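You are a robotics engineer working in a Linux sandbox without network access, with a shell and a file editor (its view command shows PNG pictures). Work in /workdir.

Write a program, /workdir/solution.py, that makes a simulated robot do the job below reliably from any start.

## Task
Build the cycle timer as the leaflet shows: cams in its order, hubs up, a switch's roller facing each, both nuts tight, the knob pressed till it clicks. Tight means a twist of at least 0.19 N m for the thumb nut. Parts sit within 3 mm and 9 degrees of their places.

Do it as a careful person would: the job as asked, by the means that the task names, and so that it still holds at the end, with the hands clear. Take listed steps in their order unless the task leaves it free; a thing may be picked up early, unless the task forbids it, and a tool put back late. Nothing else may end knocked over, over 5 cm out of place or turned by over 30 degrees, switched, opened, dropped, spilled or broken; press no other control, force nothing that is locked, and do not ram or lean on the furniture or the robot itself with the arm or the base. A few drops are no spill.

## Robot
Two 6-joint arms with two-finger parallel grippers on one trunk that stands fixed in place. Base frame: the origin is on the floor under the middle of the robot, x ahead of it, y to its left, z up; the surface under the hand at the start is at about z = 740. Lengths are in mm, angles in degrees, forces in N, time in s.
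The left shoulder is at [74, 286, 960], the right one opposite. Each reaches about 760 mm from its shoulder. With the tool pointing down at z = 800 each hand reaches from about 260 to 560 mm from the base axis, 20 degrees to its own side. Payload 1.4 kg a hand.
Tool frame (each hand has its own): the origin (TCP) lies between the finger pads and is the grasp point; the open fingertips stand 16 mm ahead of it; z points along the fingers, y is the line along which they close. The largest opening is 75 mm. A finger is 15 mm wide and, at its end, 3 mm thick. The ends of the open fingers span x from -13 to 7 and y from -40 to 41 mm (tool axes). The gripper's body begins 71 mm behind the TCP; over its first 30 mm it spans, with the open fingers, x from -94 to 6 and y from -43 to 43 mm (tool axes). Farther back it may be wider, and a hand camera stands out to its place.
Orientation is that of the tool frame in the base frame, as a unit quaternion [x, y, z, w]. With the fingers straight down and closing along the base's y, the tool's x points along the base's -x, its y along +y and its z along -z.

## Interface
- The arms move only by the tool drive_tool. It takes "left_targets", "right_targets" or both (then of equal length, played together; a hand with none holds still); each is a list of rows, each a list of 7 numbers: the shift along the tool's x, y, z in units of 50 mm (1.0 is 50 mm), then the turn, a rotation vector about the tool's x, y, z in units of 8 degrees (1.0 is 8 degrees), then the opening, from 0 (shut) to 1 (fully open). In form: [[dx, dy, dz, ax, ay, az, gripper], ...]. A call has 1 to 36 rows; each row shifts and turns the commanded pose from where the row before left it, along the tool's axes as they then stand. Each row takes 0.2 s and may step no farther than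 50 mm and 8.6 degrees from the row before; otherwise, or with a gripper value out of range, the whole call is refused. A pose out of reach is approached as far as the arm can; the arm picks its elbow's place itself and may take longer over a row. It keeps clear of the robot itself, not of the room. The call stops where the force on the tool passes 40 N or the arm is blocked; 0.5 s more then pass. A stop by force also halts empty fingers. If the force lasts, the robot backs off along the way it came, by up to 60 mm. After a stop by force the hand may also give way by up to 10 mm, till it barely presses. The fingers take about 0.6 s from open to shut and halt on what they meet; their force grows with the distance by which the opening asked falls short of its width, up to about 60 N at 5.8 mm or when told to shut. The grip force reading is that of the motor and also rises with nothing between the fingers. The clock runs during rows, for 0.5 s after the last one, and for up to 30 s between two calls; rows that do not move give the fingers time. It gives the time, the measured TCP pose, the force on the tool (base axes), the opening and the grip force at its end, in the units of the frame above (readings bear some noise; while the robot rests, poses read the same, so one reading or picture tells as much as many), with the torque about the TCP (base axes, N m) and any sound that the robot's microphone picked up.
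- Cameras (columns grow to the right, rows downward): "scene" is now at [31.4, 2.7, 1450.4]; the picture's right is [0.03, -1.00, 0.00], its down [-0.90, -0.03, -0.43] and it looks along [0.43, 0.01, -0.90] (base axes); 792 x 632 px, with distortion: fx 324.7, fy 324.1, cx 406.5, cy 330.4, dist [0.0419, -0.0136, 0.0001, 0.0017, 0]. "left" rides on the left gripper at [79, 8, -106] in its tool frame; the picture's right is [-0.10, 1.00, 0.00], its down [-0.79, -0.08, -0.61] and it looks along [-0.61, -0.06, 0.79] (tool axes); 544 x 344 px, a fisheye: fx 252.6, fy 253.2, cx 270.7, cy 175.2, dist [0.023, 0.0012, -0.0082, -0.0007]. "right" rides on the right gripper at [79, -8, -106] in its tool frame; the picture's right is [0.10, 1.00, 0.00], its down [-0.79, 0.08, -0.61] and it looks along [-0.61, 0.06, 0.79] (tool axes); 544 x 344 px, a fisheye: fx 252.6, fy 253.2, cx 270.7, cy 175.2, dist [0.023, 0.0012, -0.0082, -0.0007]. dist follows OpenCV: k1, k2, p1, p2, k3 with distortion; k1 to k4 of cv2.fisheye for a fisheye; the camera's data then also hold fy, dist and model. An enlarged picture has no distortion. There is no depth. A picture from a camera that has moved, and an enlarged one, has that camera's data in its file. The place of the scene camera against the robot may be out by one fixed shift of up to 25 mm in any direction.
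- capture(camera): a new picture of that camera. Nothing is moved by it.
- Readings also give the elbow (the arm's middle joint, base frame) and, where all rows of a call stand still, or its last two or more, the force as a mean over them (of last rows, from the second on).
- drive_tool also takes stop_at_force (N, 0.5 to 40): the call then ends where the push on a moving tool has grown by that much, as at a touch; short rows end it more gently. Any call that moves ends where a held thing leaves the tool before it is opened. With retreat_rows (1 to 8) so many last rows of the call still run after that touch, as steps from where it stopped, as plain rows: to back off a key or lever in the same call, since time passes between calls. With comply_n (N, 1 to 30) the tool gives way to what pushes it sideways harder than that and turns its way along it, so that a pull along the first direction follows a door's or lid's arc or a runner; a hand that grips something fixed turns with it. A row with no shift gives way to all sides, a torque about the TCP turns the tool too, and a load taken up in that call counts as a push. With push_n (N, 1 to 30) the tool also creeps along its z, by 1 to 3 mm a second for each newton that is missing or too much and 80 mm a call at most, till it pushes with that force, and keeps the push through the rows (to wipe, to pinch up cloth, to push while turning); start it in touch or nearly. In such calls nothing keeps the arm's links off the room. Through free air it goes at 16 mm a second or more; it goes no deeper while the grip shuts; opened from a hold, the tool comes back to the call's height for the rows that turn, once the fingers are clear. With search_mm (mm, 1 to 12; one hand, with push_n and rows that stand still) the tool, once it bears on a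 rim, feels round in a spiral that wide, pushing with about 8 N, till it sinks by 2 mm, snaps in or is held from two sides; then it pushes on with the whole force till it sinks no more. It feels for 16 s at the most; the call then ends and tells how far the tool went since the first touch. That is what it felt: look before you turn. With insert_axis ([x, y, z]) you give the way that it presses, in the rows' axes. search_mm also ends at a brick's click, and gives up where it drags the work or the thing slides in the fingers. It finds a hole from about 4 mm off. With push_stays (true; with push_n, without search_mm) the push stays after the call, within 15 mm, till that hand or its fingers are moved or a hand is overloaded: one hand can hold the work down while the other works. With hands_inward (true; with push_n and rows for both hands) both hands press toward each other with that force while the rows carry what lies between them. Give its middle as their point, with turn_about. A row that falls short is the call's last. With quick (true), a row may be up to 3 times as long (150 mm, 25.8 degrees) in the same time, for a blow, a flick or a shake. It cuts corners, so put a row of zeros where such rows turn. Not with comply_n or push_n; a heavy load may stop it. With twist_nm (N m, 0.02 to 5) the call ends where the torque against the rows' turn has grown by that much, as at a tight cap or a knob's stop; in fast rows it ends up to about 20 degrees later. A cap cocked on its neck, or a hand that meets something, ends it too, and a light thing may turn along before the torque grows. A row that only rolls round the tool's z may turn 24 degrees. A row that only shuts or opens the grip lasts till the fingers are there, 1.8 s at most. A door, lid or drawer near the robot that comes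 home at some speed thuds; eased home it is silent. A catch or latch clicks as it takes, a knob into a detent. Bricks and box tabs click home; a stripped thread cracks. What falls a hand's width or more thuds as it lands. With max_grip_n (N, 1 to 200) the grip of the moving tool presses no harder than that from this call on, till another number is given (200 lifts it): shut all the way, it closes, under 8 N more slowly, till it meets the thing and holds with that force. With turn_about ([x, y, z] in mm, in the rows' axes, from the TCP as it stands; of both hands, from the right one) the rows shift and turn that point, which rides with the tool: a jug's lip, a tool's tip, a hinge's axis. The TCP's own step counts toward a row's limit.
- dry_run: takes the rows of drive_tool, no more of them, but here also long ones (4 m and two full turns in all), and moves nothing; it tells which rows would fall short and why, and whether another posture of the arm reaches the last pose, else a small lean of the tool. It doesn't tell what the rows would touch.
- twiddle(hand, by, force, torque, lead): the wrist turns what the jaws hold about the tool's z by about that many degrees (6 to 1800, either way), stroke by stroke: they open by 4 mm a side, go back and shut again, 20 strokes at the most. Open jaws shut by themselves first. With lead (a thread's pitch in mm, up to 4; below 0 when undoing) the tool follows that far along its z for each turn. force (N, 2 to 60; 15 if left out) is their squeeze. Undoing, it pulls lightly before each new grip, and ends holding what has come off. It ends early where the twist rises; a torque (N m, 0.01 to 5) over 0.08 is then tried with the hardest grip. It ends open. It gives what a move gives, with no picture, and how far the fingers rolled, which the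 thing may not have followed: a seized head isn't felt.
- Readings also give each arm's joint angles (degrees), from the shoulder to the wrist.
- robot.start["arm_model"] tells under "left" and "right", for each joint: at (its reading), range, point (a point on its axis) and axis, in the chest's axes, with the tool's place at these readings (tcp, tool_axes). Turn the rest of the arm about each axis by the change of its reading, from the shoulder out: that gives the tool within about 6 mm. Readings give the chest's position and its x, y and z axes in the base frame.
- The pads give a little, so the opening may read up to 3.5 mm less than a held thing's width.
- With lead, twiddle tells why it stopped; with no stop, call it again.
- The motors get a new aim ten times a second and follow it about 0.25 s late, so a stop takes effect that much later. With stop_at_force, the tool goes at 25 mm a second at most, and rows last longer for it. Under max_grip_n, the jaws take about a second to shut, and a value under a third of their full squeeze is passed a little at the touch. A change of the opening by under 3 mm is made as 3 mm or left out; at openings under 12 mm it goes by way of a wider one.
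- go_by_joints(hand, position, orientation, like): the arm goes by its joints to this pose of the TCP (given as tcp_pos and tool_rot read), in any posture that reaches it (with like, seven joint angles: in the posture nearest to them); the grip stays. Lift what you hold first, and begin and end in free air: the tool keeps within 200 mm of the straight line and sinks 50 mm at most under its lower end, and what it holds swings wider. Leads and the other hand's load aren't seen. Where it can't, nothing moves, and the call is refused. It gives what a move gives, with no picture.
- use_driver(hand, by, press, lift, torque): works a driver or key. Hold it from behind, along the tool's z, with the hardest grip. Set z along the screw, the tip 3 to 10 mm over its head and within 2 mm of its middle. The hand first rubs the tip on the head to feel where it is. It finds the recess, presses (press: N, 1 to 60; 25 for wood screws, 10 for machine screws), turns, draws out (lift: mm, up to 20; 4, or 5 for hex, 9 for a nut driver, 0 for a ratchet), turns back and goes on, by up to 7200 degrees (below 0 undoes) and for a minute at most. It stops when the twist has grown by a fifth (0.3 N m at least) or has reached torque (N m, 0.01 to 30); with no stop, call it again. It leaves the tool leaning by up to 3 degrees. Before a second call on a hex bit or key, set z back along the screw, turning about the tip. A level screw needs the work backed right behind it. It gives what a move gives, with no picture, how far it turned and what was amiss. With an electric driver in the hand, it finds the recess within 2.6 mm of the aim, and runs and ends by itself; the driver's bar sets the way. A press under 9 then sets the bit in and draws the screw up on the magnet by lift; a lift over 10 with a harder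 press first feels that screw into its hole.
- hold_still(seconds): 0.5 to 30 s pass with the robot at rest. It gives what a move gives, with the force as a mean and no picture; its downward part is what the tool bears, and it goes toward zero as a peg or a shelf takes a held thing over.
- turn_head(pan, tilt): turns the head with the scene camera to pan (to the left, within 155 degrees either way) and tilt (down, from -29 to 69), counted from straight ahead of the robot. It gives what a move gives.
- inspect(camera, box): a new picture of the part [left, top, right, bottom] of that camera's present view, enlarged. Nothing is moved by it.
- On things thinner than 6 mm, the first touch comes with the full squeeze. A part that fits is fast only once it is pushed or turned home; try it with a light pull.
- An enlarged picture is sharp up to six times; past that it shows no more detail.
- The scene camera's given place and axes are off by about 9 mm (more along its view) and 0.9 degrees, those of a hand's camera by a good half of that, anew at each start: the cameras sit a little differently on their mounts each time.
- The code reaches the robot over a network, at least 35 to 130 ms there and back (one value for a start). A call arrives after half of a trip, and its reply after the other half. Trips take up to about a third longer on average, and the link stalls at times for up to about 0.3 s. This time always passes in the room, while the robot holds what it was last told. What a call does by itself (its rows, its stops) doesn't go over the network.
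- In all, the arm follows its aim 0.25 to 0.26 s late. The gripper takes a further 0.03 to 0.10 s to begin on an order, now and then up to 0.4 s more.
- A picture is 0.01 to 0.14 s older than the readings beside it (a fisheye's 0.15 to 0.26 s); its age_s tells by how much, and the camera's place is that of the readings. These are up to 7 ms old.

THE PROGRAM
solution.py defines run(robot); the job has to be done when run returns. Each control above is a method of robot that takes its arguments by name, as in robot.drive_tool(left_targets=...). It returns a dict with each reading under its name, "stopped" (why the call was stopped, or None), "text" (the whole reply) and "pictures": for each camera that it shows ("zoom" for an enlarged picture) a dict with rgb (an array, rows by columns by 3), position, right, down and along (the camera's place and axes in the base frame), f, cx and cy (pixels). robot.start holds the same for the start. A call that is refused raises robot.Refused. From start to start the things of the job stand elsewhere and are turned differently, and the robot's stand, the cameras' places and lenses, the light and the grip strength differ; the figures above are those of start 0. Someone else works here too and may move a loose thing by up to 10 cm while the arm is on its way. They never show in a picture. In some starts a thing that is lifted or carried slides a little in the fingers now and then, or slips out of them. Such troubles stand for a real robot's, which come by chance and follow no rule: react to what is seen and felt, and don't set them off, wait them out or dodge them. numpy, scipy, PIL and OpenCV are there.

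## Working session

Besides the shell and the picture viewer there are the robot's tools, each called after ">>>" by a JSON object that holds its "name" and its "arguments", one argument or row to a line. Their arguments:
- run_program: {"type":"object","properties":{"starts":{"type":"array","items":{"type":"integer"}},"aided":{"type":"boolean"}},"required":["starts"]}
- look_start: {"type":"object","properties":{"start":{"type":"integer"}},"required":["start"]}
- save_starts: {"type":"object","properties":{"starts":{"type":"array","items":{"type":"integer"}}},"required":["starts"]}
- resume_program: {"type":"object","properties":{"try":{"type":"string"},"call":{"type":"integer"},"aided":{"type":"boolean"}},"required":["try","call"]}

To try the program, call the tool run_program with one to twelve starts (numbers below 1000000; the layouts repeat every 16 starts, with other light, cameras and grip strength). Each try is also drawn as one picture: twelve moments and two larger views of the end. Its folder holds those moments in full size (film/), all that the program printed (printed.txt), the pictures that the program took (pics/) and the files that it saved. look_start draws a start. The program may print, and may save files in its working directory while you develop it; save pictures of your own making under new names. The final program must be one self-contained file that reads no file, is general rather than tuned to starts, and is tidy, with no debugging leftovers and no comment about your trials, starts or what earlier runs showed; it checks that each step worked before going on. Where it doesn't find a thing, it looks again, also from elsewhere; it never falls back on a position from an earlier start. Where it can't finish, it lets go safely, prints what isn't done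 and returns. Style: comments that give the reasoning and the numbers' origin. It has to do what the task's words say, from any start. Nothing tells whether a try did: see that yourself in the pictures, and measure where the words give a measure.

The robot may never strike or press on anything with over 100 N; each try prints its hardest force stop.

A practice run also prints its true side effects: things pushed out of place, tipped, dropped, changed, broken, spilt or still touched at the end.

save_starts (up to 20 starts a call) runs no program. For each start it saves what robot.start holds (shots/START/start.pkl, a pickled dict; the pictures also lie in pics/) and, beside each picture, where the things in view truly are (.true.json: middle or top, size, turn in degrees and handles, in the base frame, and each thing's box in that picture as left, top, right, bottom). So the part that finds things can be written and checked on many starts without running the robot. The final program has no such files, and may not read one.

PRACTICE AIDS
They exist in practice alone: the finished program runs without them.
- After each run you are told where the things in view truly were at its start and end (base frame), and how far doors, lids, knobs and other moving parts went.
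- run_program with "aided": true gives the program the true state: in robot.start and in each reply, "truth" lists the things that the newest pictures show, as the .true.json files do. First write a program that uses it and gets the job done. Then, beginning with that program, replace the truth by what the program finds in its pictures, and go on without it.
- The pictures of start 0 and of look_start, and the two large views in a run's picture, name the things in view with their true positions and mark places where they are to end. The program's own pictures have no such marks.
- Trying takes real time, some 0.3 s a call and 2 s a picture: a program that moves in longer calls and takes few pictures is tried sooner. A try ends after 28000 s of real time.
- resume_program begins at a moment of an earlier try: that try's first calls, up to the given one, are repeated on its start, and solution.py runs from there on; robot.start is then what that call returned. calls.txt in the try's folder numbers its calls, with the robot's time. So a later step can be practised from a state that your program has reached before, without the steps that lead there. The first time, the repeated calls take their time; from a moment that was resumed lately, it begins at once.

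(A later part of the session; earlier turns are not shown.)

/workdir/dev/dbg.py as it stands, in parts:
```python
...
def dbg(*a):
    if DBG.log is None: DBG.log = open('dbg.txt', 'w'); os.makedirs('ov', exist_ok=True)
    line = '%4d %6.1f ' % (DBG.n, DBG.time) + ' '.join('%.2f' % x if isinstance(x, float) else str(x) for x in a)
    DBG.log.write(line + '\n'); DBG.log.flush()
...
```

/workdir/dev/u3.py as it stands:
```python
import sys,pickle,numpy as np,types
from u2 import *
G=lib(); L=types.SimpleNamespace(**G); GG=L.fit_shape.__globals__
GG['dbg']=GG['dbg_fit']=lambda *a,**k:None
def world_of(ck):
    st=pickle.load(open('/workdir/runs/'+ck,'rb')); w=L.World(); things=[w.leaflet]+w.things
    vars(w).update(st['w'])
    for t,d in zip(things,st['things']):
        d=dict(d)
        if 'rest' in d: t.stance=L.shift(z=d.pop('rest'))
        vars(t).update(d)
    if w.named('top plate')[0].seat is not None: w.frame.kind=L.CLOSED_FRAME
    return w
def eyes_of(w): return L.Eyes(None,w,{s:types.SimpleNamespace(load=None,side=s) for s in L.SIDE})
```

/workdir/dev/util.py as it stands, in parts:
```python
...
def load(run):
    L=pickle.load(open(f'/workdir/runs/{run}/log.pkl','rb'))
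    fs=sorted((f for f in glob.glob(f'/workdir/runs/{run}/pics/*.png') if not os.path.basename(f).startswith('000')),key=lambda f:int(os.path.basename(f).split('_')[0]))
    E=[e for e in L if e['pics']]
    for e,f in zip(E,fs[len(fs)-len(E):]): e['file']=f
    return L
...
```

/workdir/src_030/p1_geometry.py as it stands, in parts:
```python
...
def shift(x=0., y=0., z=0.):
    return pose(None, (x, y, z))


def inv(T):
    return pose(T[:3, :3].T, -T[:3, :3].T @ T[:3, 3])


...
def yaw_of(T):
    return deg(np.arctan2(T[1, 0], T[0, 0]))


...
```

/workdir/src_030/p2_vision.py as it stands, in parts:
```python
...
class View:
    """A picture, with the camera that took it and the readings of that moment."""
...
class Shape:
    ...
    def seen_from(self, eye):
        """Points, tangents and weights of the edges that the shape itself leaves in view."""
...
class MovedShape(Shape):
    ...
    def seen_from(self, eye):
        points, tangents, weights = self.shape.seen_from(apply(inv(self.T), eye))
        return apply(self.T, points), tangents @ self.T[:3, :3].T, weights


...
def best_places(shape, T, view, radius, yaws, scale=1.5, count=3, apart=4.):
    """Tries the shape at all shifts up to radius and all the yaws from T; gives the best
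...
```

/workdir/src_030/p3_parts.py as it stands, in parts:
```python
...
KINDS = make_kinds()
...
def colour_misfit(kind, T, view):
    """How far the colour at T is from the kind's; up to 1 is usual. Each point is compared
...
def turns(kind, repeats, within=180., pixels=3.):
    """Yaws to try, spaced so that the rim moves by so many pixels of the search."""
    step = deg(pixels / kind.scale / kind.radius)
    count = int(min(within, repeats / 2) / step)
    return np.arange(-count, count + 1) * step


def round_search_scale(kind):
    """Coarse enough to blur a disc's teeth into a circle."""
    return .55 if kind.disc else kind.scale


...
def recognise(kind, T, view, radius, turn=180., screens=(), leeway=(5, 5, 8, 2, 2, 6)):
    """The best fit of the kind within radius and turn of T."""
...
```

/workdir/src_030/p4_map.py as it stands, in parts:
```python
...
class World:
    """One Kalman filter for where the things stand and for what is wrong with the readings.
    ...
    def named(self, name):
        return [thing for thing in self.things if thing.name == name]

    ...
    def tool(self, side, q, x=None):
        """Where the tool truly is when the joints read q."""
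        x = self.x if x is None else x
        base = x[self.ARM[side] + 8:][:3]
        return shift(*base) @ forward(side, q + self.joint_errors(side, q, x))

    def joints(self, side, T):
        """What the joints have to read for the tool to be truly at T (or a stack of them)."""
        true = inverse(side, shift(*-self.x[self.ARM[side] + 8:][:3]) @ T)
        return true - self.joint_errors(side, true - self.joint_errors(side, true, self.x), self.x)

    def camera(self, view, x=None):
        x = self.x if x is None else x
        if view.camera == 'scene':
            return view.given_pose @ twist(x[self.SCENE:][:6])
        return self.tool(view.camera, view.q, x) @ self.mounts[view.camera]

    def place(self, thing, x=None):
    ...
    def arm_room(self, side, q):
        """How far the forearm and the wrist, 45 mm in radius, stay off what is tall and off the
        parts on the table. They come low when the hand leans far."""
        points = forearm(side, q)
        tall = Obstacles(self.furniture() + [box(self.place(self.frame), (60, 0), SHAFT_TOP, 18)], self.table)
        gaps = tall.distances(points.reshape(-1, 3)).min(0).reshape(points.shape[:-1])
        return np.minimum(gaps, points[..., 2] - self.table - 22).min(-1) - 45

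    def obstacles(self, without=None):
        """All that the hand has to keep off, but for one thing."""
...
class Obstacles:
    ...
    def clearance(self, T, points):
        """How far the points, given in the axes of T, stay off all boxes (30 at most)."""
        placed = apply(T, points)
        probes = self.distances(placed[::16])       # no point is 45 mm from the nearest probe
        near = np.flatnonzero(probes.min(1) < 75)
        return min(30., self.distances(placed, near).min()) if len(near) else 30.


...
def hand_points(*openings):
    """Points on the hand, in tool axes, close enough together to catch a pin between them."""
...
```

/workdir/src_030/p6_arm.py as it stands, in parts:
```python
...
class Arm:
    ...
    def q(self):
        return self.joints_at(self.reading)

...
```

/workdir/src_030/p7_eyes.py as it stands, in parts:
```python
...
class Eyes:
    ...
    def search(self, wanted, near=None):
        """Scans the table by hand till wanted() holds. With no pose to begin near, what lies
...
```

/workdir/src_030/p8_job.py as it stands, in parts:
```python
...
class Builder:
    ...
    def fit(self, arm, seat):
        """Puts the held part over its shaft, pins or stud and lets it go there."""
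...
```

View /workdir/pics/a.png

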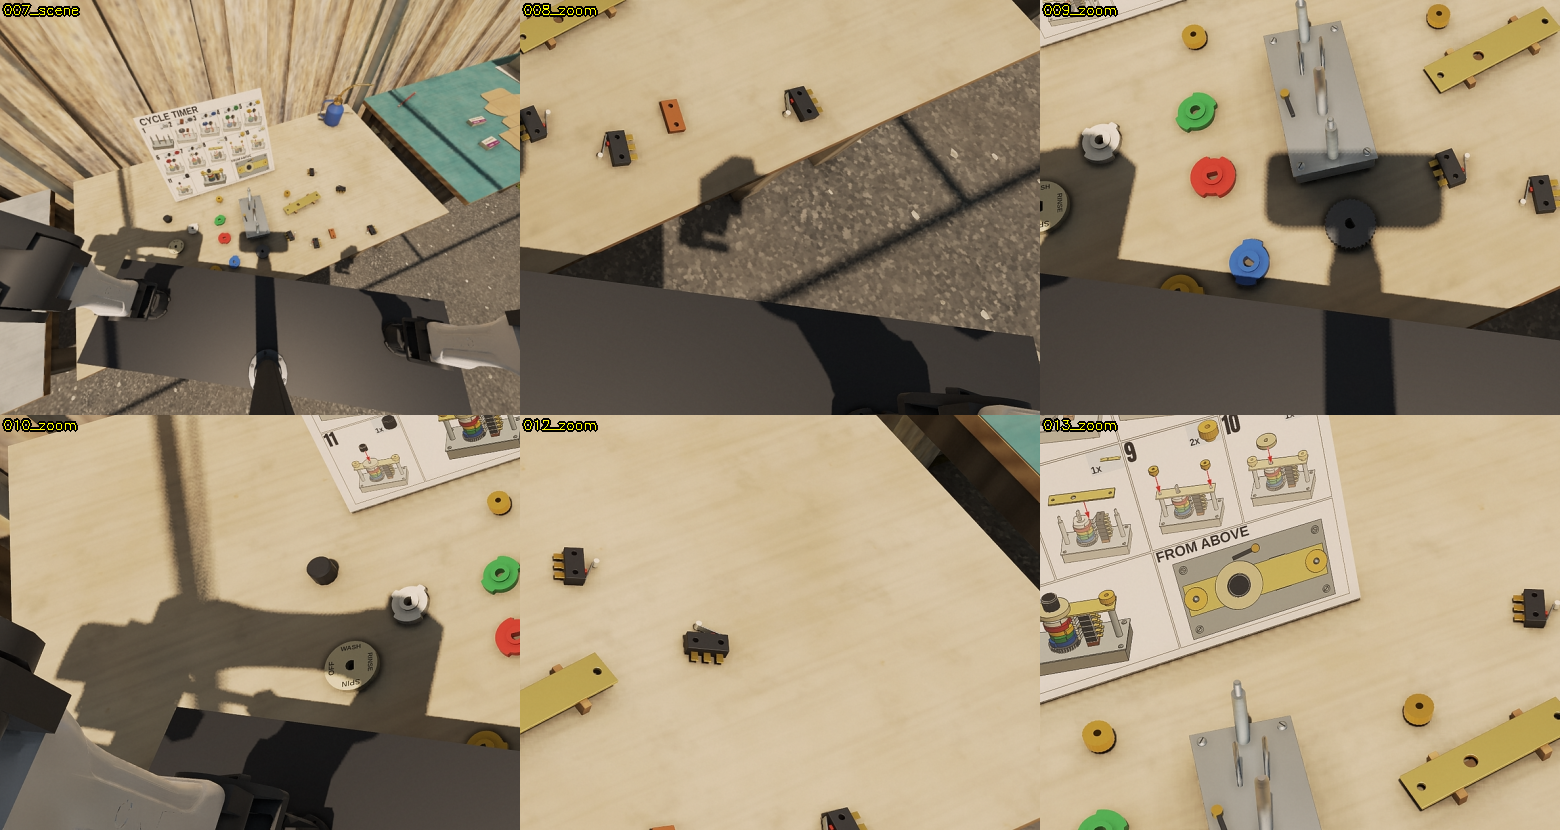

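```bash
cd /workdir/dev; sed -n 222,266p ../src/p3_parts.py; grep -n "def pic" -A6 util.py; cat > t71.py <<'E'
from u3 import *
import json
def sview(run,f):
    j=json.load(open(f'../runs/{run}/pics/{f}.json')); j['rgb']=cv2.imread(f'../runs/{run}/pics/{f}.png')[:,:,::-1].copy()
    return j
j=sview('030_start94','009_zoom'); print({k:v for k,v in j.items() if k!='rgb'})
v=L.View(j,'scene'); w=L.World(); w.x[22:29]=[-6.84,-12.34,1.76,.16,.51,-.31,736.06]
cam=w.camera(v); kind=L.KINDS['frame']; patch=L.inv(cam)@L.shift(310,85,w.table)
shape,rep=kind.rough
for m,T in L.best_places(shape,patch@L.shift(z=kind.rest),v,210.,L.turns(kind,rep,pixels=4.5),L.round_search_scale(kind),3,25.):
    W=cam@T; fit=L.recognise(kind,T,v,5/kind.scale,180.,(),(5,5,8,1,1,6)); F=cam@fit.T
    print('%.2f'%m,W[:3,3],L.yaw_of(W),'misfit',L.colour_misfit(kind,T,v),'| fit %.2f'%fit.score,F[:3,3],L.yaw_of(F),L.colour_misfit(kind,fit.T,v),fit.count,len(kind.shape.seen_from(L.inv(fit.T)[:3,3])[0]))
E
python3 t71.py
```

```text
        return level(arc(radius, count=24), z)

    def discs(*rods):
        shape = Shape(8.)
        for rod in rods:
            shape.rod(*rod)
        return shape, 0
    strip = np.array([[x, y] for x in (-5, 5) for y in range(-15, 16, 3)])
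    tints = {'blue': (-.6, .7, -.5), 'green': (-.8, -.45, -.55), 'yellow': (.08, -1., -.25),
             'red': (1., 0, -.65), 'white': (-.05, .13, .2)}
    any_cam = discs((18.65, 0, 8), (10., 8, LAYER))
    any_cam[0].circle(22., 8)
    shaft_hole = Shape(3.)
    shaft_hole.circle(5.7, 3, (SHAFT_X, 0), gap=.8)
    flat = [(180, 68)]      # on its edge, a flat part balances at a tilt of 77 degrees or more
    kinds = [Kind(name + ' cam', cam_shape(lobes), np.vstack(cam_outline(lobes)), LAYER, ring(15, 8),
                  tints[name], key=d_hole(LAYER), rough=any_cam, falls=flat) for name, lobes in CAM_LOBES.items()]
    kinds += [
        Kind('frame', frame_shape(), rect(-82, 82, -42, 42), SHAFT_TOP,
             level(strip * (12, 2), 0), (-.08, .14, -.15), rest=BASE_HEIGHT),
        Kind('ratchet wheel', ratchet_shape(), arc(25.), 8., ring(15, 8), (-.08, .17, -.4),
             key=d_hole(8), disc=True, rough=discs((24.2, 0, 8)), falls=flat),
        Kind('dial', dial_shape(), arc(26.), 8., ring(10, 8), (-.03, .02, .15),
             key=d_hole(8), disc=True, rough=discs((26., 0, 8)), falls=flat),
        Kind('spacer', pinned_shape(8.), rect(-9, 9, -18, 18), 8., level(strip, 8),
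             (.43, -.42, -.55), repeats=180, grips_every=90, falls=[(90, 0, rx), (90, 45)]),
        Kind('switch', switch_shape(), rect(-24, 18, -18, 18), LAYER, level(strip, LAYER),
             (-.06, .16, -1.2), count=5, rough=(pinned_shape(LAYER), 180), grips_every=180,
             falls=[(90, 0, rx), (-90, 0, rx), (180, 79)]),     # from a higher drop it bounces on over
        Kind('top plate', plate_shape(), rect(-78, 78, -17, 17), 3.,
             level(strip[:, ::-1] * (4, 2), 3), (.07, -.44, -.3), key=shaft_hole, grips_every=180,
             rest=12.),     # it lies on two sticks
        Kind('thumb nut', nut_shape(), arc(12.3), 17., ring(8, 17), (.12, -.66, -.4), count=2, repeats=0,
             waist=12., falls=[(52, 10), (90, 22), (180, 110)]),        # at 52 it leans on its collar
        Kind('knob', knob_shape(), arc(12.7), 20.4, ring(7, 20.4), (-.06, .14, -1.3),
             repeats=0, waist=10., falls=[(90, 30), (180, 110)])]
    return {kind.name: kind for kind in kinds}


KINDS = make_kinds()
CLOSED_FRAME = copy(KINDS['frame'])
CLOSED_FRAME.shape = frame_shape(closed=True)


# ---------------------------------------------------------------------------- recognising
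9:def pic(run,e,c=None):
10-    c=c or next(iter(e['pics'])); p=dict(e['pics'][c]); p['rgb']=cv2.imread(e['file'])[:,:,::-1].copy(); return p
11-def montage(ims,name,cols=3,w=None,labels=None):
12-    w=w or ims[0].shape[1]; h=int(round(w*ims[0].shape[0]/ims[0].shape[1]))
13-    ims=[cv2.resize(np.ascontiguousarray(i),(w,h),interpolation=cv2.INTER_AREA if i.shape[1]>w else cv2.INTER_CUBIC) for i in ims]
14-    if labels:
15-        for i,l in zip(ims,labels): cv2.putText(i,str(l),(3,14),0,0.45,(0,0,0),3); cv2.putText(i,str(l),(3,14),0,0.45,(255,255,0),1)
{'position': [33.5, 9.9, 1452.4], 'right': [0.1233, -0.9924, 0.0], 'down': [-0.8847, -0.11, -0.4529], 'along': [0.4495, 0.0559, -0.8915], 'f': 1153.9, 'cx': 496.3, 'cy': 152.9, 'age_s': 0.02}
0.47 [397.5  105.   766.06] 20.98909552638183 misfit 1.5722131858488637 | fit 0.72 [393.46 104.13 771.66] 20.81324354199959 1.4022334888370442 805 831
0.27 [422.5  112.5  766.06] -160.9163990355939 misfit 1.178712188246771 | fit 0.37 [409.13 108.84 765.34] 20.379477593887504 1.9973497170874017 776 830
0.25 [380.    62.5  766.06] 97.94911245644846 misfit 0.349203509350395 | fit 0.20 [365.95  70.84 765.06] 110.6784736884888 0.4669636235335123 880 880
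```

```bash
cd /workdir; python3 - <<'E'
import re,glob,collections,numpy as np
M=collections.defaultdict(list);S=collections.defaultdict(list)
for f in glob.glob('runs/0[23][490]_start*/dbg.txt'):
    for l in open(f):
        m=re.search(r'fit measure (.*) score (\S+) n \d+ misfit (\S+)',l)
        if m and float(m[2])>.55: M[m[1]].append(float(m[3]))
        m=re.search(r'fit spot (.*) score (\S+) n \d+ (\S+)',l)
        if m: S[m[1]].append((float(m[2])-float(m[3]))/.15)
for k in M: print('%-14s'%k,len(M[k]),np.percentile(M[k],[50,90,97,100]).round(2),'| spot',len(S[k]),np.percentile(S[k] or [0],[50,90,100]).round(2))
E
grep -h "survey: missing" runs/0[23][490]_start*/dbg.txt | awk '$1<20' | cut -c28- | sort | uniq -c | sort -rn
```

```text
frame          4853 [0. 0. 0. 0.] | spot 4 [0. 0. 0.]
switch         362 [0.32 0.63 0.89 1.19] | spot 209 [0.2  0.47 0.93]
top plate      90 [0.82 1.05 1.4  2.85] | spot 53 [0.13 0.47 1.2 ]
blue cam       45 [0.21 0.49 1.03 1.61] | spot 40 [0.2  0.33 1.27]
dial           41 [0.27 0.66 1.61 1.68] | spot 45 [0.2  0.57 0.73]
knob           39 [0.45 0.99 1.08 1.19] | spot 42 [0.4  0.73 1.07]
thumb nut      81 [0.54 1.04 1.26 1.71] | spot 118 [0.37 1.   1.27]
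spacer         63 [0.38 0.76 0.98 1.74] | spot 43 [0.2 0.6 1. ]
ratchet wheel  46 [0.24 0.77 1.82 2.13] | spot 43 [0.2  0.33 1.27]
green cam      43 [0.23 0.38 0.92 1.19] | spot 40 [0.13 0.21 0.53]
yellow cam     39 [0.29 0.57 0.79 1.51] | spot 40 [0.4  0.67 1.  ]
red cam        53 [0.27 0.54 0.88 1.26] | spot 40 [0.2  0.41 0.8 ]
white cam      47 [0.23 0.38 0.6  0.67] | spot 41 [0.13 0.33 0.93]
     30  []
      2  ['yellow cam']
      2  ['ratchet wheel', 'dial', 'knob']
      1  ['yellow cam', 'ratchet wheel', 'dial']
      1  ['yellow cam', 'frame']
      1  ['thumb nut']
      1  ['ratchet wheel']
      1  ['ratchet wheel', 'switch']
      1  ['dial']
```

```bash
cd /workdir; sed -n '526,821p' runs/030_start84/dbg.txt | grep -v "route\|settle\|fit load\|fit measure frame" | cut -c1-170; grep "learn frame" runs/030_start84/dbg.txt | awk '$9>4.5' | cut -c1-150
```

```text
 410  627.0 ==== STEP 11 white cam  real 1640 cpu 86
 410  627.0 plan white cam left cost 33.6 300 (30, 9) [622.26 124.15] [415. 285.]
 413  632.7 fit measure white cam score 0.58 n 340 misfit 0.27 spread [2.19 2.52 1.03 0.26 0.26 1.83]
 413  632.7 learn white cam left score 0.58 surprise 2.2 [-0.56 -4.93  1.   -0.37  0.38  0.71]
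 416  638.6 stroke 1.22 [ 0.04  0.57 -0.14  0.25 -0.04 -0.05] aim 1.34 [-4.2, 1.5, 4.2]
 416  638.6 pick off [-0.5  -1.49 -1.86  0.25  0.07 -0.06]
 417  640.3 grip 36.20 44.09 44.80
 419  643.3 plan white cam left cost 35.6 195 (38, -5) [626.11 124.23] [415. 285.]
 422  648.6 fit measure white cam score 0.42 n 336 misfit 0.63 spread [1.33 1.5  1.04 0.26 0.25 0.73]
 422  648.6 learn white cam left score 0.42 surprise 2.1 [-1.8  -1.5   0.91 -0.16  0.07  1.25]
 425  655.6 stroke 1.25 [-0.01 -0.01  0.11 -0.11  0.01 -0.01] aim 2.12 [-2.3, -1.2, 5.1]
 425  655.6 pick off [ -9.98 -11.89 -14.68   1.08   1.42  -4.89]
 426  658.0 grip 0.00 41.62 8.60
 428  660.7 plan white cam left cost 47.0 300 (38, 5) [626.73 123.7 ] [415. 285.]
 431  666.0 fit measure white cam score 0.54 n 337 misfit 0.51 spread [1.28 1.17 1.03 0.26 0.26 0.6 ]
 431  666.0 learn white cam left score 0.54 surprise 6.2 [-6.2  -0.29  2.22 -0.27  0.56  2.45]
 434  671.9 stroke 1.22 [ 0.02  0.94 -0.6   0.47  0.04  0.11] aim 1.00 [0.2, -0.7, 1.9]
 434  671.9 pick off [-1.85 -0.46  0.94  0.05  0.09 -0.07]
 435  673.6 grip 42.30 44.09 45.60
 437  675.2 put down white cam [415.   285.   734.84] tilt 0 [ -5.  26. 139. -21.  12. -19.]
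 442  685.1 plan white cam left cost 4.3 180 (0, 0) [416.03 284.81] None
 445  691.1 fit measure white cam score 0.75 n 333 misfit 0.10 spread [3.5  3.64 1.01 0.28 0.25 3.02]
 445  691.1 learn white cam left score 0.75 surprise 0.8 [ 0.76 -2.08  0.15  0.18  0.25  0.48]
 448  696.8 stroke 1.99 [ 0.04  0.68  0.06 -0.1  -0.04  0.04] aim 2.00 [-0.3, -0.9, 6.2]
 448  696.8 pick off [-0.01  1.37 -0.84 -0.43 -0.11 -0.06]
 449  698.4 grip 39.40 40.74 45.40
 451  699.8 turn cost 3.93 short 4.00
 455  706.9 learn frame left score 0.75 surprise 56.5 [-13.75  19.49  -0.91  -0.21  -0.24 -20.06]
 455  706.9 learn frame left score 0.75 surprise 1.0 [-0.    0.   -0.89 -0.17 -0.27 -0.  ]
 455  706.9 TROUBLE a pose is out of the left arm's reach 
 458  711.2 put down white cam [445.   240.   734.85] tilt 0 [-14.  43. 100.  37.   1. 105.]
 463  724.3 plan white cam left cost 9.9 0 (0, -5) [444.99 239.49] None
 466  731.7 fit measure white cam score 0.68 n 338 misfit 0.08 spread [3.44 3.5  0.91 0.26 0.26 3.02]
 466  731.7 learn white cam left score 0.68 surprise 1.1 [-0.48  0.1  -0.84  0.23 -0.64  0.2 ]
 469  737.6 stroke 1.84 [-0.04  0.53 -0.29  0.14  0.16 -0.05] aim 1.96 [-1.7, 0.3, 4.9]
 469  737.6 pick off [-1.44 -0.46 -1.23  0.28 -0.16 -0.02]
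 470  739.2 grip 39.80 40.74 45.40
 472  740.6 turn cost 4.85 short 4.00
 476  747.2 learn frame left score 0.82 surprise 3.2 [-5.54 -0.03  0.21  0.01  0.24  0.22]
 480  751.6 learn frame left score 0.80 surprise 1.3 [-1.66  0.47  0.5   0.05  0.28 -0.01]
 480  751.6 miss 3.21 [-3.21  0.   35.07 -0.   -0.32 -0.02] height 5.1
 483  754.8 learn frame left score 0.82 surprise 1.1 [-1.18  0.44  0.53  0.05  0.22  0.01]
 483  754.8 miss 0.88 [-0.88 -0.09 35.06 -0.01  0.02 -0.01] height 5.9
 484  757.0 stroke 1.88 [-0.07  1.4   0.16 -0.1  -0.1  -0.03] aim 1.12 [-2.5, 0.4, 0.4]
 486  757.0 learn frame left score 0.82 surprise 0.8 [-0.76 -0.22 -0.02 -0.03  0.31 -0.04]
 486  757.0 CONTACT white cam [ 0.   -0.74 29.99 -0.35 -0.32  0.05] depth 6.6 cam [-78.8    2.56] (0, 0)
 487  760.6 slid [ 1.02 -0.08  2.61 -0.03 -0.25 -0.05] short 4.00 [0.0, -0.7, 0.2]
 490  763.4 learn frame left score 0.81 surprise 1.1 [-1.4  -0.09  0.24  0.03  0.28  0.01]
 490  763.4 fit seat white cam score 0.60 n 286 [ 0.1   0.23  0.5  -0.23 -0.05 -0.3 ] [0.6  0.59 0.58 0.57 0.2  0.2  0.19 0.2  0.17 0.15]
 490  763.4 ==== STEP 12 top plate  real 2109 cpu 100
 490  763.4 plan top plate right cost 40.4 0 (-10, -14) [607.03 -50.93] [325. 120.]
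 495  777.9 fit measure top plate score 0.77 n 256 misfit 0.98 spread [2.41 2.6  1.4  0.36 0.35 0.64]
 495  777.9 learn top plate right score 0.77 surprise 2.4 [-4.96  1.63  0.75  0.29  0.25  0.74]
 498  783.6 stroke 0.63 [ 0.03  0.08 -0.05  0.01 -0.17  0.  ] aim 1.55 [0.5, -0.8, 1.6]
 498  783.6 pick off [  3.71  10.04 -11.21  -1.76   0.84   0.09]
 499  785.8 grip 0.00 34.00 27.00
 501  788.5 plan top plate right cost 44.9 180 (30, 14) [608.51 -48.02] [460.  15.]
 504  795.6 fit measure top plate score 0.17 n 322 misfit 1.72 spread [1.31 1.66 1.3  0.37 0.32 0.39]
 504  795.6 fit measure top plate score 0.75 n 369 misfit 0.60 spread [1.31 1.66 1.3  0.37 0.32 0.39]
 504  795.6 learn top plate right score 0.75 surprise 19.1 [-2.72 27.63  0.66  0.    0.36  3.1 ]
 504  795.6 learn top plate right score 0.75 surprise 0.9 [-0.    0.    0.86  0.04  0.33 -0.  ]
 504  795.6 TROUBLE the top plate is out of reach 
 509  801.0 fit spot top plate score 0.69 n 392 0.61 [627.75 -48.25 741.92] -86.67 lie 0
 509  801.0 learn top plate right score 0.69 surprise 2.1 [-0.    0.   -4.08  0.   -0.12 -0.  ]
 509  801.0 plan top plate right cost 53.7 180 (38, 14) [627.41 -47.89] [460.  15.]
 512  804.8 fit measure top plate score 0.16 n 392 misfit 1.07 spread [1.85 2.13 1.34 0.36 0.3  0.64]
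 512  804.8 fit measure top plate score 0.64 n 392 misfit 0.93 spread [1.85 2.13 1.34 0.36 0.3  0.64]
 512  804.8 learn top plate right score 0.64 surprise 5.9 [-0.07 11.8   3.2   0.5   0.17 -0.22]
 515  810.8 stroke 0.60 [ 0.02  1.28 -2.61  1.6  -0.09 -0.17] aim 0.50 [0.8, 0.0, 0.9]
 515  810.8 pick off [-5.83 -5.96 -6.13  0.82 -0.39 -0.57]
 516  813.0 grip 0.00 34.00 35.90
 517  814.4 TROUBLE a pose is out of the right arm's reach 
 519  816.1 drag top plate right [635.24 -47.67] [-10.24 152.67] tilt 51
 522  821.5 fit measure top plate score 0.80 n 344 misfit 0.24 spread [1.39 1.68 1.34 0.35 0.3  0.38]
 522  821.5 learn top plate right score 0.80 surprise 22.7 [ -4.75  18.64 -12.22  -0.26  -0.4  -11.05]
 522  821.5 learn top plate right score 0.80 surprise 8.1 [ -0.11   0.17 -11.94  -0.2   -0.5   -0.  ]
 522  821.5 fit measure top plate score 0.43 n 339 misfit 0.27 spread [1.39 1.68 1.34 0.35 0.3  0.38]
 522  821.5 learn top plate right score 0.43 surprise 0.4 [ -3.87 -13.9    0.01   0.04  -0.01   0.52]
 522  821.5 TROUBLE the top plate is out of reach 
 527  828.2 fit spot top plate score 0.57 n 392 0.50 [649.88 -51.61 740.82] -97.91 lie 0
 527  828.2 learn top plate right score 0.57 surprise 1.7 [-0.    0.   -3.71 -0.62  0.05  0.  ]
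 527  828.2 plan top plate right cost 48.2 0 (-20, -14) [649.01 -51.83] [325. 120.]
 530  833.9 fit measure top plate score 0.71 n 275 misfit 0.64 spread [2.09 2.21 1.   0.3  0.29 0.69]
 530  833.9 learn top plate right score 0.71 surprise 11.9 [ -7.86   9.58 -12.22   0.17  -0.34   0.55]
 530  833.9 learn top plate right score 0.71 surprise 10.3 [ -0.06   0.04 -12.24   0.18  -0.34  -0.  ]
 530  833.9 fit measure top plate score 0.45 n 237 misfit 2.73 spread [2.09 2.21 1.   0.3  0.29 0.69]
 533  840.3 fit spot top plate score 0.60 n 392 0.52 [649.96 -45.64 740.28] -97.02 lie 0
 533  840.3 learn top plate right score 0.60 surprise 2.7 [-0.    0.01 -4.4  -1.28  0.43  0.01]
 533  840.3 plan top plate right cost 52.9 180 (38, 14) [649.74 -45.61] [460.  15.]
 536  843.7 fit measure top plate score 0.19 n 392 misfit 0.91 spread [1.94 2.23 1.28 0.32 0.28 0.7 ]
 536  843.7 fit measure top plate score 0.25 n 392 misfit 0.99 spread [1.94 2.23 1.28 0.32 0.28 0.7 ]
 548  854.4 survey: missing ['top plate']
 621  984.6 TROUBLE the top plate was not found 
 628  996.6 fit spot top plate score 0.61 n 392 0.53 [650.85 -45.92 739.29] -97.44 lie 0
 628  996.6 learn top plate right score 0.61 surprise 2.6 [-0.    0.01 -5.6  -0.83  0.09  0.  ]
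 628  996.6 plan top plate right cost 62.0 0 (-20, -14) [649.11 -45.69] [325. 120.]
 631 1002.7 fit measure top plate score 0.69 n 281 misfit 0.49 spread [2.05 2.3  1.01 0.3  0.29 0.71]
 631 1002.7 learn top plate right score 0.69 surprise 11.8 [ -1.76  11.79 -12.62   1.55  -0.57  -0.15]
 631 1002.7 learn top plate right score 0.69 surprise 10.2 [ -0.06   0.04 -12.63   1.55  -0.57   0.  ]
 631 1002.7 fit measure top plate score 0.59 n 245 misfit 2.85 spread [2.05 2.3  1.01 0.3  0.29 0.71]
 634 1009.0 fit spot top plate score 0.58 n 392 0.53 [649.19 -51.72 742.17] -97.17 lie 0
 634 1009.0 learn top plate right score 0.58 surprise 1.9 [-0.    0.   -2.9  -0.97  0.23  0.  ]
 634 1009.0 plan top plate right cost 63.5 180 (38, 14) [649.19 -51.72] [460.  15.]
 637 1012.4 fit measure top plate score 0.19 n 392 misfit 0.94 spread [2.01 2.14 1.27 0.32 0.28 0.7 ]
 637 1012.4 fit measure top plate score 0.24 n 392 misfit 0.90 spread [2.01 2.14 1.27 0.32 0.28 0.7 ]
 649 1023.0 survey: missing ['top plate']
 652 1032.1 fit spot top plate score 0.66 n 392 0.62 [647.01 -37.88 744.02] -97.27 lie 0
 652 1032.1 learn top plate left score 0.66 surprise 0.8 [ 0.    0.   -1.17 -0.69  0.06  0.  ]
 652 1032.1 drag top plate right [646.78 -37.73] [ -6.78 112.73] tilt 51
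 657 1047.2 fit measure top plate score 0.88 n 313 misfit 0.74 spread [2.5  3.02 1.43 0.34 0.29 0.92]
 657 1047.2 learn top plate right score 0.88 surprise 7.7 [ 4.37  9.93 -9.77  0.63  0.38 -0.56]
 657 1047.2 learn top plate right score 0.88 surprise 6.7 [-0.04  0.12 -9.77  0.63  0.39  0.  ]
 657 1047.2 plan top plate right cost 72.8 0 (-20, -14) [655.87 -44.42] [325. 120.]
 660 1056.2 fit measure top plate score 0.51 n 284 misfit 0.79 spread [1.61 1.97 1.04 0.3  0.29 0.46]
 660 1056.2 learn top plate right score 0.51 surprise 3.3 [ 2.83  2.99 -2.37 -0.1  -0.14 -0.27]
 663 1062.0 stroke 0.60 [-0.16 -0.15  0.75 -0.55  0.65  0.07] aim 1.87 [-2.1, -0.2, 3.0]
 663 1062.0 pick off [ 4.68  5.07 -5.58 -0.8   0.97 -0.01]
 664 1064.2 grip 0.00 34.00 23.60
 666 1067.0 plan top plate right cost 78.8 180 (38, 14) [657.44 -46.02] [460.  15.]
 669 1074.2 fit measure top plate score 0.06 n 392 misfit 1.68 spread [1.18 1.51 1.28 0.31 0.28 0.37]
 669 1074.2 fit measure top plate score 0.69 n 385 misfit 0.80 spread [1.18 1.51 1.28 0.31 0.28 0.37]
 669 1074.2 learn top plate right score 0.69 surprise 23.4 [-4.13 17.01 -8.64  1.11 -0.04  6.46]
 669 1074.2 learn top plate right score 0.69 surprise 6.6 [-0.    0.02 -8.62  1.11 -0.07  0.  ]
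 669 1074.2 drag top plate right [673.82 -45.56] [-213.82   15.56] tilt 43
 672 1079.4 fit measure top plate score 0.50 n 358 misfit 0.44 spread [1.54 1.71 1.03 0.28 0.29 0.42]
 672 1079.4 learn top plate right score 0.50 surprise 6.9 [ 4.7  -7.85 -4.58  0.04  0.35  0.05]
 676 1087.1 stroke 1.17 [ 0.11  0.82 -0.45 -0.56 -0.13 -0.12] aim 1.44 [-3.3, -2.6, 2.2]
 678 1096.3 dragged [454.34 -42.71 761.44] [3.1, 1.2, 4.1]
 682 1102.1 fit spot top plate score 0.83 n 348 0.77 [604.04 -44.95 734.31] -89.84 lie 0
 682 1102.1 drag top plate right [604.84 -44.66] [-129.84  -45.34] tilt 36
 685 1106.1 fit fallen top plate 0 score 0.82 n 375 [ 2.52  1.07  1.46  0.31 -0.2   0.32]
 689 1114.0 stroke 1.25 [-0.14  0.31 -0.13 -0.31  0.14  0.03] aim 1.93 [-1.0, -0.4, 2.3]
 690 1119.8 dragged [490.14 -89.42 761.53] [3.8, 1.8, 3.9]
 694 1124.8 fit spot top plate score 0.77 n 373 0.70 [497.   -88.63 734.42] -63.32 lie 0
 694 1124.8 plan top plate right cost 25.6 180 (0, 0) [497.32 -88.45] [325. 105.]
 697 1129.8 fit fallen top plate 0 score 0.85 n 315 [-1.72 -1.29  0.7  -0.07  0.35  0.03]
 700 1135.6 stroke 1.45 [ 0.04  0.56  0.12 -0.27  0.05  0.04] aim 1.74 [-1.9, -1.9, 4.3]
 700 1135.6 pick off [-0.71 -1.79 -1.23  0.07  0.08 -0.18]
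 701 1137.0 grip 33.10 34.00 45.10
 703 1138.3 put down top plate [325.   105.   733.57] tilt 0 [ 63.  61.  64.  53.  -1. -99.]
 708 1146.9 plan top plate left cost 15.4 0 (-20, 0) [321.57 102.18] None
 713 1160.7 fit fallen top plate 0 score 0.76 n 375 [-8.52  0.06  1.81  0.09  0.21 -0.12]
 716 1166.5 stroke 2.16 [ 0.12  0.64 -0.35  0.46 -0.03 -0.06] aim 2.16 [-0.9, 1.4, 4.0]
 716 1166.5 pick off [-1.03 -0.28 -3.75  0.07 -0.48 -0.14]
 717 1168.1 grip 33.10 34.00 45.20
 719 1169.5 turn cost inf short 1.00
 719 1169.5 TROUBLE the top plate is held so that it cannot be fitted 
 721 1171.4 put down top plate [325.   105.   733.57] tilt 0 [-40.  58.  76.  64.   6.  19.]
 726 1180.3 plan top plate left cost 15.4 0 (-20, 0) [325.89 103.62] None
 729 1182.3 fit fallen top plate 0 score 0.83 n 375 [ 0.63 -1.48  1.72 -0.02 -0.49 -0.05]
 732 1188.1 stroke 2.12 [-0.    0.25  0.07  0.14 -0.08  0.04] aim 2.43 [-2.0, 1.0, 5.1]
 732 1188.1 pick off [-1.22  0.01 -4.39 -0.12 -0.58 -0.14]
 733 1189.7 grip 33.10 34.00 45.10
 735 1191.1 turn cost 9.66 short 1.00
 739 1194.7 learn frame left score 0.87 surprise 2.0 [-2.14 -0.61  2.67  0.1  -0.    0.03]
 743 1198.9 learn frame left score 0.89 surprise 1.9 [-0.42  0.09  2.21  0.11 -0.04 -0.1 ]
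 743 1198.9 miss 2.62 [-0.08 -2.37 22.65 -0.32 -0.5   0.21] height 1.5
 746 1201.9 learn frame left score 0.89 surprise 1.8 [ 0.39  0.43  2.05  0.1   0.04 -0.15]
 746 1201.9 miss 2.87 [ 1.61 -2.28 22.66 -0.42 -0.51  0.08] height 2.7
 749 1205.0 learn frame left score 0.90 surprise 1.6 [-0.4  -0.03  1.8   0.05  0.09 -0.  ]
 749 1205.0 miss 2.13 [ 1.64  1.31 22.69  0.47 -0.54 -0.03] height 4.8
 752 1208.0 learn frame left score 0.90 surprise 1.9 [-0.03 -0.06  2.25  0.11 -0.05 -0.07]
 752 1208.0 miss 1.59 [ 0.92 -1.26 22.64 -0.18 -0.26  0.02] height 1.1
 755 1211.1 learn frame left score 0.89 surprise 1.5 [-0.62  0.33  1.66  0.09  0.07 -0.04]
 755 1211.1 miss 1.17 [ 1.16 -0.13 22.78 -0.05 -0.28 -0.  ] height 10.0
 756 1213.1 stroke 2.35 [ 0.1   1.78  1.52 -1.17  0.04  0.26] aim 0.96 [-2.8, 0.6, -0.9]
 758 1213.1 learn frame left score 0.89 surprise 1.5 [-1.15 -0.82  0.98  0.15  0.16  0.03]
 758 1213.1 CONTACT top plate [ 0.77 -0.91 13.2  -1.07  0.05 -0.23] depth 10.9 cam [-36.69  14.21] (0, 0)
 759 1215.6 slid [ 0.21 -0.04  0.24 -0.28  0.11  0.06] short 1.00 [4.5, -2.8, 0.6]
 762 1219.3 learn frame left score 0.85 surprise 1.5 [-1.74 -0.38  0.63  0.16  0.25  0.05]
 762 1219.3 fit seat top plate score 0.73 n 301 [ 0.21 -0.09 -0.8   0.29 -0.33 -0.07] [0.73 0.72 0.72 0.72 0.72 0.41 0.4  0.37 0.36 0.34]
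 762 1219.3 ==== STEP 13 thumb nut  real 2907 cpu 133
  17   40.6 learn frame left score 0.69 surprise 5.4 [-8.52 50.28 -0.64  0.25  0.37 -0.39]
  39   75.2 learn frame left score 0.76 surprise 7.4 [ 7.28  4.31  2.   -2.04  1.34 -0.35]
  39   75.2 learn frame left score 0.76 surprise 4.9 [-0.   -0.03  1.94 -2.04  1.34  0.02]
 455  706.9 learn frame left score 0.75 surprise 56.5 [-13.75  19.49  -0.91  -0.21  -0.24 -20.06]
```

```bash
cd /workdir; awk '($1>=411 && $1<=435) || ($1>=490 && $1<=517) || ($1>=658 && $1<=665)' runs/030_start84/dbg.txt | grep "settle\|route" | cut -c1-170; sed -n '1,40p' runs/030_start84/dbg.txt | grep "platform\|leaflet\|frame" | cut -c1-150; tail -1 runs/030_start84/dbg.txt; cd dev; cat > t72.py <<'E'
from u3 import *
J=np.load('../runs/030_start84/joints.npy')
w=world_of('030_start84/ck11.pkl'); print('frame',w.place(w.frame)[:3,3],L.yaw_of(w.place(w.frame)))
ob=w.obstacles(without=w.named('white cam')[0])
for r in J:
    if 411<=r[0]<=438 or 493<=r[0]<=500 or 511<=r[0]<=517:
        side='left' if r[1]>0 else 'right'; q=r[2:8]; T=w.tool(side,q); Ta=w.tool(side,q+r[8:14])
        print(int(r[0]),side[0],q.round(1),'lag',r[8:14].round(1),'F',r[14:17],'tcp',T[:3,3].round(),'clear %.0f %.0f arm %.0f %.0f'%(ob.clearance(T,L.hand_points(60)),ob.clearance(Ta,L.hand_points(60)),w.arm_room(side,q),w.arm_room(side,q+r[8:14])))
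E
python3 t72.py
```

```text
 411  629.2 route (0, 1, 6, 3) 0.00
 415  637.0 settle [-0.09 -0.13 -0.01 -0.08 -0.16 -0.02] droop [ 0.01  0.25 -0.02  0.09 -0.04  0.07] at [-18.  75.  37.  42.  19. -47.]
 420  645.0 route (0, 0, 5, 5) 6.00
 424  654.0 settle [-0.58 -1.8   0.16  3.95  0.52 -4.56] droop [-0.02  0.2  -0.02  0.06 -0.09  0.06] at [-11.  73.  42.  37. -27.  48.]
 429  662.4 route (0, 0, 5, 5) 6.00
 433  670.3 settle [ 0.16  0.41 -1.07  0.35 -0.22 -0.  ] droop [-0.2   0.03  0.03  0.24  0.08 -0.11] at [-22.  77.  34.  43.  30. -52.]
 491  765.1 route (0, 0, 2, 2) 0.00
 493  771.9 route (0, 0, 5, 1) 0.00
 497  782.0 settle [-0.16 -0.7  -0.04 -0.63  0.54  0.18] droop [ 0.02  0.07  0.22 -0.01 -0.02 -0.04] at [ 15.  70.  48.  42.   6. 105.]
 502  789.7 route (0, 1, 7, 6) 0.00
 507  798.8 route (0, 0, 5, 5) 0.00
 510  802.4 route (0, 0, 5, 5) 0.00
 514  809.2 settle [-0.11 -0.83  1.05 -0.96  0.19  0.09] droop [-0.04 -0.1   0.21 -0.18  0.15  0.02] at [ 14.  83.  20.  48.  33. -68.]
 658 1048.7 route (0, 2, 10, 9) 0.00
 662 1060.5 settle [ 0.1   0.14 -0.78  0.   -0.07  0.15] droop [-0.08 -0.28  0.38 -0.36  0.22  0.05] at [ 12.  80.  32.  45.  13. 114.]
   3    7.0 learn platform scene score 0.57 surprise 1.5 [ 15.5  -16.04  18.18   0.01   0.17  -0.17]
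   5    7.0 fit leaflet score 0.77 n 571
   5    7.0 learn leaflet scene score 0.77 surprise 1.9 [  0.01 -16.88  -9.77  -0.1    0.11  -0.18]
  13    7.0 fit find frame score 0.67 n 898
  13    7.0 learn frame scene score 0.67 surprise 3.5 [-0.01  0.    8.97  0.32  0.14 -0.  ]
1171 1950.7 state [ -0.67   1.99   0.51  -1.25  -0.53  -0.37  -0.75  -0.63 -16.14   1.91   0.15] [-1.34 -1.22  0.39  0.09  0.54 -0.21  0.62  2.81 -9.18 -1.75 -0.28] [ -9.5   -2.47  18.25   0.26   0.36   0.51 730.56]
frame [524.56 164.92 764.84] -94.12472250023686
412 l [-18.2  70.8  38.4  45.2  17.9 -47.1] lag [-0.   0.4  0.7 -1.5  0.3  0.5] F [-8.   2.8  0.7] tcp [618. 124. 788.] clear 7 4 arm 67 61
414 l [-18.5  74.   36.6  43.5  18.6 -47.5] lag [-0.1  1.2 -1.   0.   0.5 -0.4] F [-7.9  2.7  1. ] tcp [622. 120. 769.] clear -0 -1 arm 51 46
415 l [-18.4  74.5  36.8  42.4  18.4 -47.4] lag [ 0.1 -0.1  0.  -0.   0.2 -0.1] F [ 4.2  0.1 -0.1] tcp [624. 120. 763.] clear -1 -2 arm 46 47
416 l [-18.4  75.1  36.7  42.7  18.4 -47.5] lag [ 0.   1.3  0.2 -0.3  0.2 -0. ] F [-4.2  1.5  4.2] tcp [621. 121. 758.] clear 0 4 arm 42 31
417 l [-18.4  75.7  35.8  42.8  18.6 -47.4] lag [ 0.   0.8  1.1 -0.4  0.  -0. ] F [ 1.2 -1.1  3.9] tcp [623. 121. 757.] clear -1 4 arm 42 31
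418 l [-18.6  75.5  35.9  41.6  18.2 -47.6] lag [0.2 0.9 1.  0.8 0.4 0.1] F [ 2.7 -1.3  0.5] tcp [627. 116. 760.] clear -2 4 arm 44 31
419 l [-18.4  72.4  36.5  45.7  18.8 -47.4] lag [ 0.4 -0.1 -3.1  2.1  0.2  0.2] F [ 1.2 -1.  -1.2] tcp [619. 123. 783.] clear 2 1 arm 63 78
421 l [-11.8  70.6  40.6  44.9 -28.9  46. ] lag [ 1.4 -0.3 -0.1 -3.5  0.7  4.3] F [ 3.2 -4.6  1.5] tcp [605. 120. 784.] clear -0 15 arm 63 70
423 l [-11.9  70.9  41.1  43.7 -28.1  45.1] lag [ 1.2  2.6  1.  -5.9  1.5  3.7] F [-5.8 -1.5  6.9] tcp [607. 121. 780.] clear -0 8 arm 59 41
424 l [-11.6  71.4  42.1  40.8 -26.7  43.9] lag [ 0.6  1.6 -0.1 -4.  -0.4  4.5] F [-0.5 -1.7  5.3] tcp [613. 125. 771.] clear 2 4 arm 53 47
425 l [-11.6  71.4  42.2  40.7 -26.7  43.8] lag [ 0.6  2.1 -0.2 -3.9 -0.4  4.5] F [-2.3 -1.2  5.1] tcp [613. 125. 771.] clear 2 3 arm 53 43
426 l [-11.6  72.2  42.2  40.3 -26.7  45.1] lag [ 0.6  1.3 -0.2 -3.5 -0.4  3.2] F [-4.1 -0.5  4.5] tcp [613. 126. 764.] clear 2 3 arm 47 43
427 l [-11.6  72.4  41.7  40.  -26.3  44.9] lag [ 0.6  1.1  0.2 -3.2 -0.8  3.4] F [-4.1 -1.8  2.5] tcp [616. 127. 764.] clear 1 3 arm 48 43
428 l [-11.5  72.2  41.1  41.2 -27.4  45.5] lag [ 1.  -1.9 -1.6  0.3 -0.3  3.4] F [-1.2 -3.4 -3.4] tcp [614. 126. 769.] clear 1 16 arm 51 75
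430 l [-20.3  71.7  40.1  41.5  29.4 -47.9] lag [-1.2 -1.3 -0.5  0.5 -0.4 -1. ] F [ 0.8  2.9 -1.8] tcp [624. 133. 781.] clear -1 9 arm 52 64
432 l [-22.1  75.8  35.2  43.6  29.9 -51.6] lag [-0.2  1.5 -2.1  1.5  0.5 -0.7] F [-5.3  3.   1.4] tcp [621. 113. 765.] clear 6 5 arm 38 34
433 l [-21.9  77.1  33.2  43.7  29.8 -52. ] lag [ 0.  -0.4  1.  -0.6  0.1  0.1] F [ 1.8 -0.8 -0.1] tcp [625. 113. 763.] clear 9 9 arm 37 37
434 l [-21.9  78.   32.6  44.2  29.9 -51.9] lag [ 0.   1.   1.6 -1.1  0.1 -0. ] F [ 0.2 -0.7  1.9] tcp [623. 115. 756.] clear 8 -1 arm 32 17
435 l [-21.9  77.5  34.3  42.9  30.7 -51.7] lag [ 0.1  1.6 -0.1  0.2 -0.7 -0.1] F [-1.8  2.   4. ] tcp [623. 117. 755.] clear 7 -1 arm 30 17
436 l [-22.1  75.2  32.5  47.5  30.2 -51.9] lag [ 0.  -1.  -1.4  0.8 -0.6 -0.2] F [-4.1  2.5 -1.4] tcp [620. 114. 782.] clear 7 17 arm 54 68
494 r [ 14.5  66.8  48.4  44.7   5.5 105.4] lag [ 0.3  0.1  0.7 -0.4 -0.3  0.4] F [-6.1 -1.4  0. ] tcp [ 608. -108.  786.] clear 15 13 arm 106 104
496 r [ 14.9  69.5  47.   43.7   5.5 105. ] lag [ 0.3  0.6  0.5 -0.9  0.2 -0.3] F [-7.1 -1.7  0.8] tcp [ 609. -103.  770.] clear 5 3 arm 95 91
497 r [ 14.7  69.   48.4  41.3   6.1 105.2] lag [ 0.1  0.6 -0.2  0.6 -0.5 -0.1] F [1.  0.4 2.4] tcp [ 613. -102.  771.] clear 1 6 arm 96 93
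498 r [ 14.8  69.1  48.4  41.3   5.9 105.2] lag [ 0.1  1.6 -0.1  0.6 -0.4 -0.1] F [ 0.5 -0.8  1.6] tcp [ 613. -103.  770.] clear 1 8 arm 95 88
499 r [ 14.7  69.4  48.1  41.9   6.  105.2] lag [ 0.2  1.2  0.1  0.  -0.4 -0.1] F [-2.9 -0.9  1.4] tcp [ 611. -103.  768.] clear 3 8 arm 94 88
500 r [ 14.6  69.5  47.7  40.5   5.8 105.4] lag [ 0.3  1.1  0.5  1.4 -0.2 -0.4] F [2.5 0.8 1.8] tcp [ 618. -103.  771.] clear -1 8 arm 94 88
511 r [ 14.2  74.2  33.5  44.3  32.1 -68.2] lag [-0.3  0.2  0.8 -0.4  0.7 -0.5] F [-2.2 -0.1  0. ] tcp [ 632. -109.  788.] clear 15 9 arm 95 92
513 r [ 14.   83.   19.4  50.1  32.5 -68.4] lag [-0.1  1.2 -1.1  0.8  0.4  0.2] F [-2.  -0.8  0.8] tcp [ 641. -109.  771.] clear -1 -1 arm 79 76
514 r [ 13.9  82.3  21.4  47.4  32.7 -68.1] lag [ 0.2  0.9 -1.3  1.1 -0.3 -0.1] F [ 2.3 -0.6  2.1] tcp [ 645. -108.  771.] clear -1 -1 arm 79 77
515 r [ 13.9  83.6  18.8  49.   32.6 -68.3] lag [ 0.1  0.5  1.3 -0.5 -0.2  0.1] F [0.8 0.  0.9] tcp [ 645. -108.  770.] clear -1 -1 arm 79 73
516 r [ 13.9  83.6  20.   48.8  32.8 -68.3] lag [ 0.2  0.5  0.2 -0.3 -0.4  0. ] F [-2.8 -0.8  0.6] tcp [ 641. -109.  764.] clear -1 -1 arm 76 73
517 r [ 13.7  82.9  21.7  45.   32.3 -68.5] lag [ 0.4  1.2 -1.5  3.6  0.1  0.2] F [ 3.7 -0.2  1.8] tcp [ 652. -111.  766.] clear -1 -1 arm 77 73
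```

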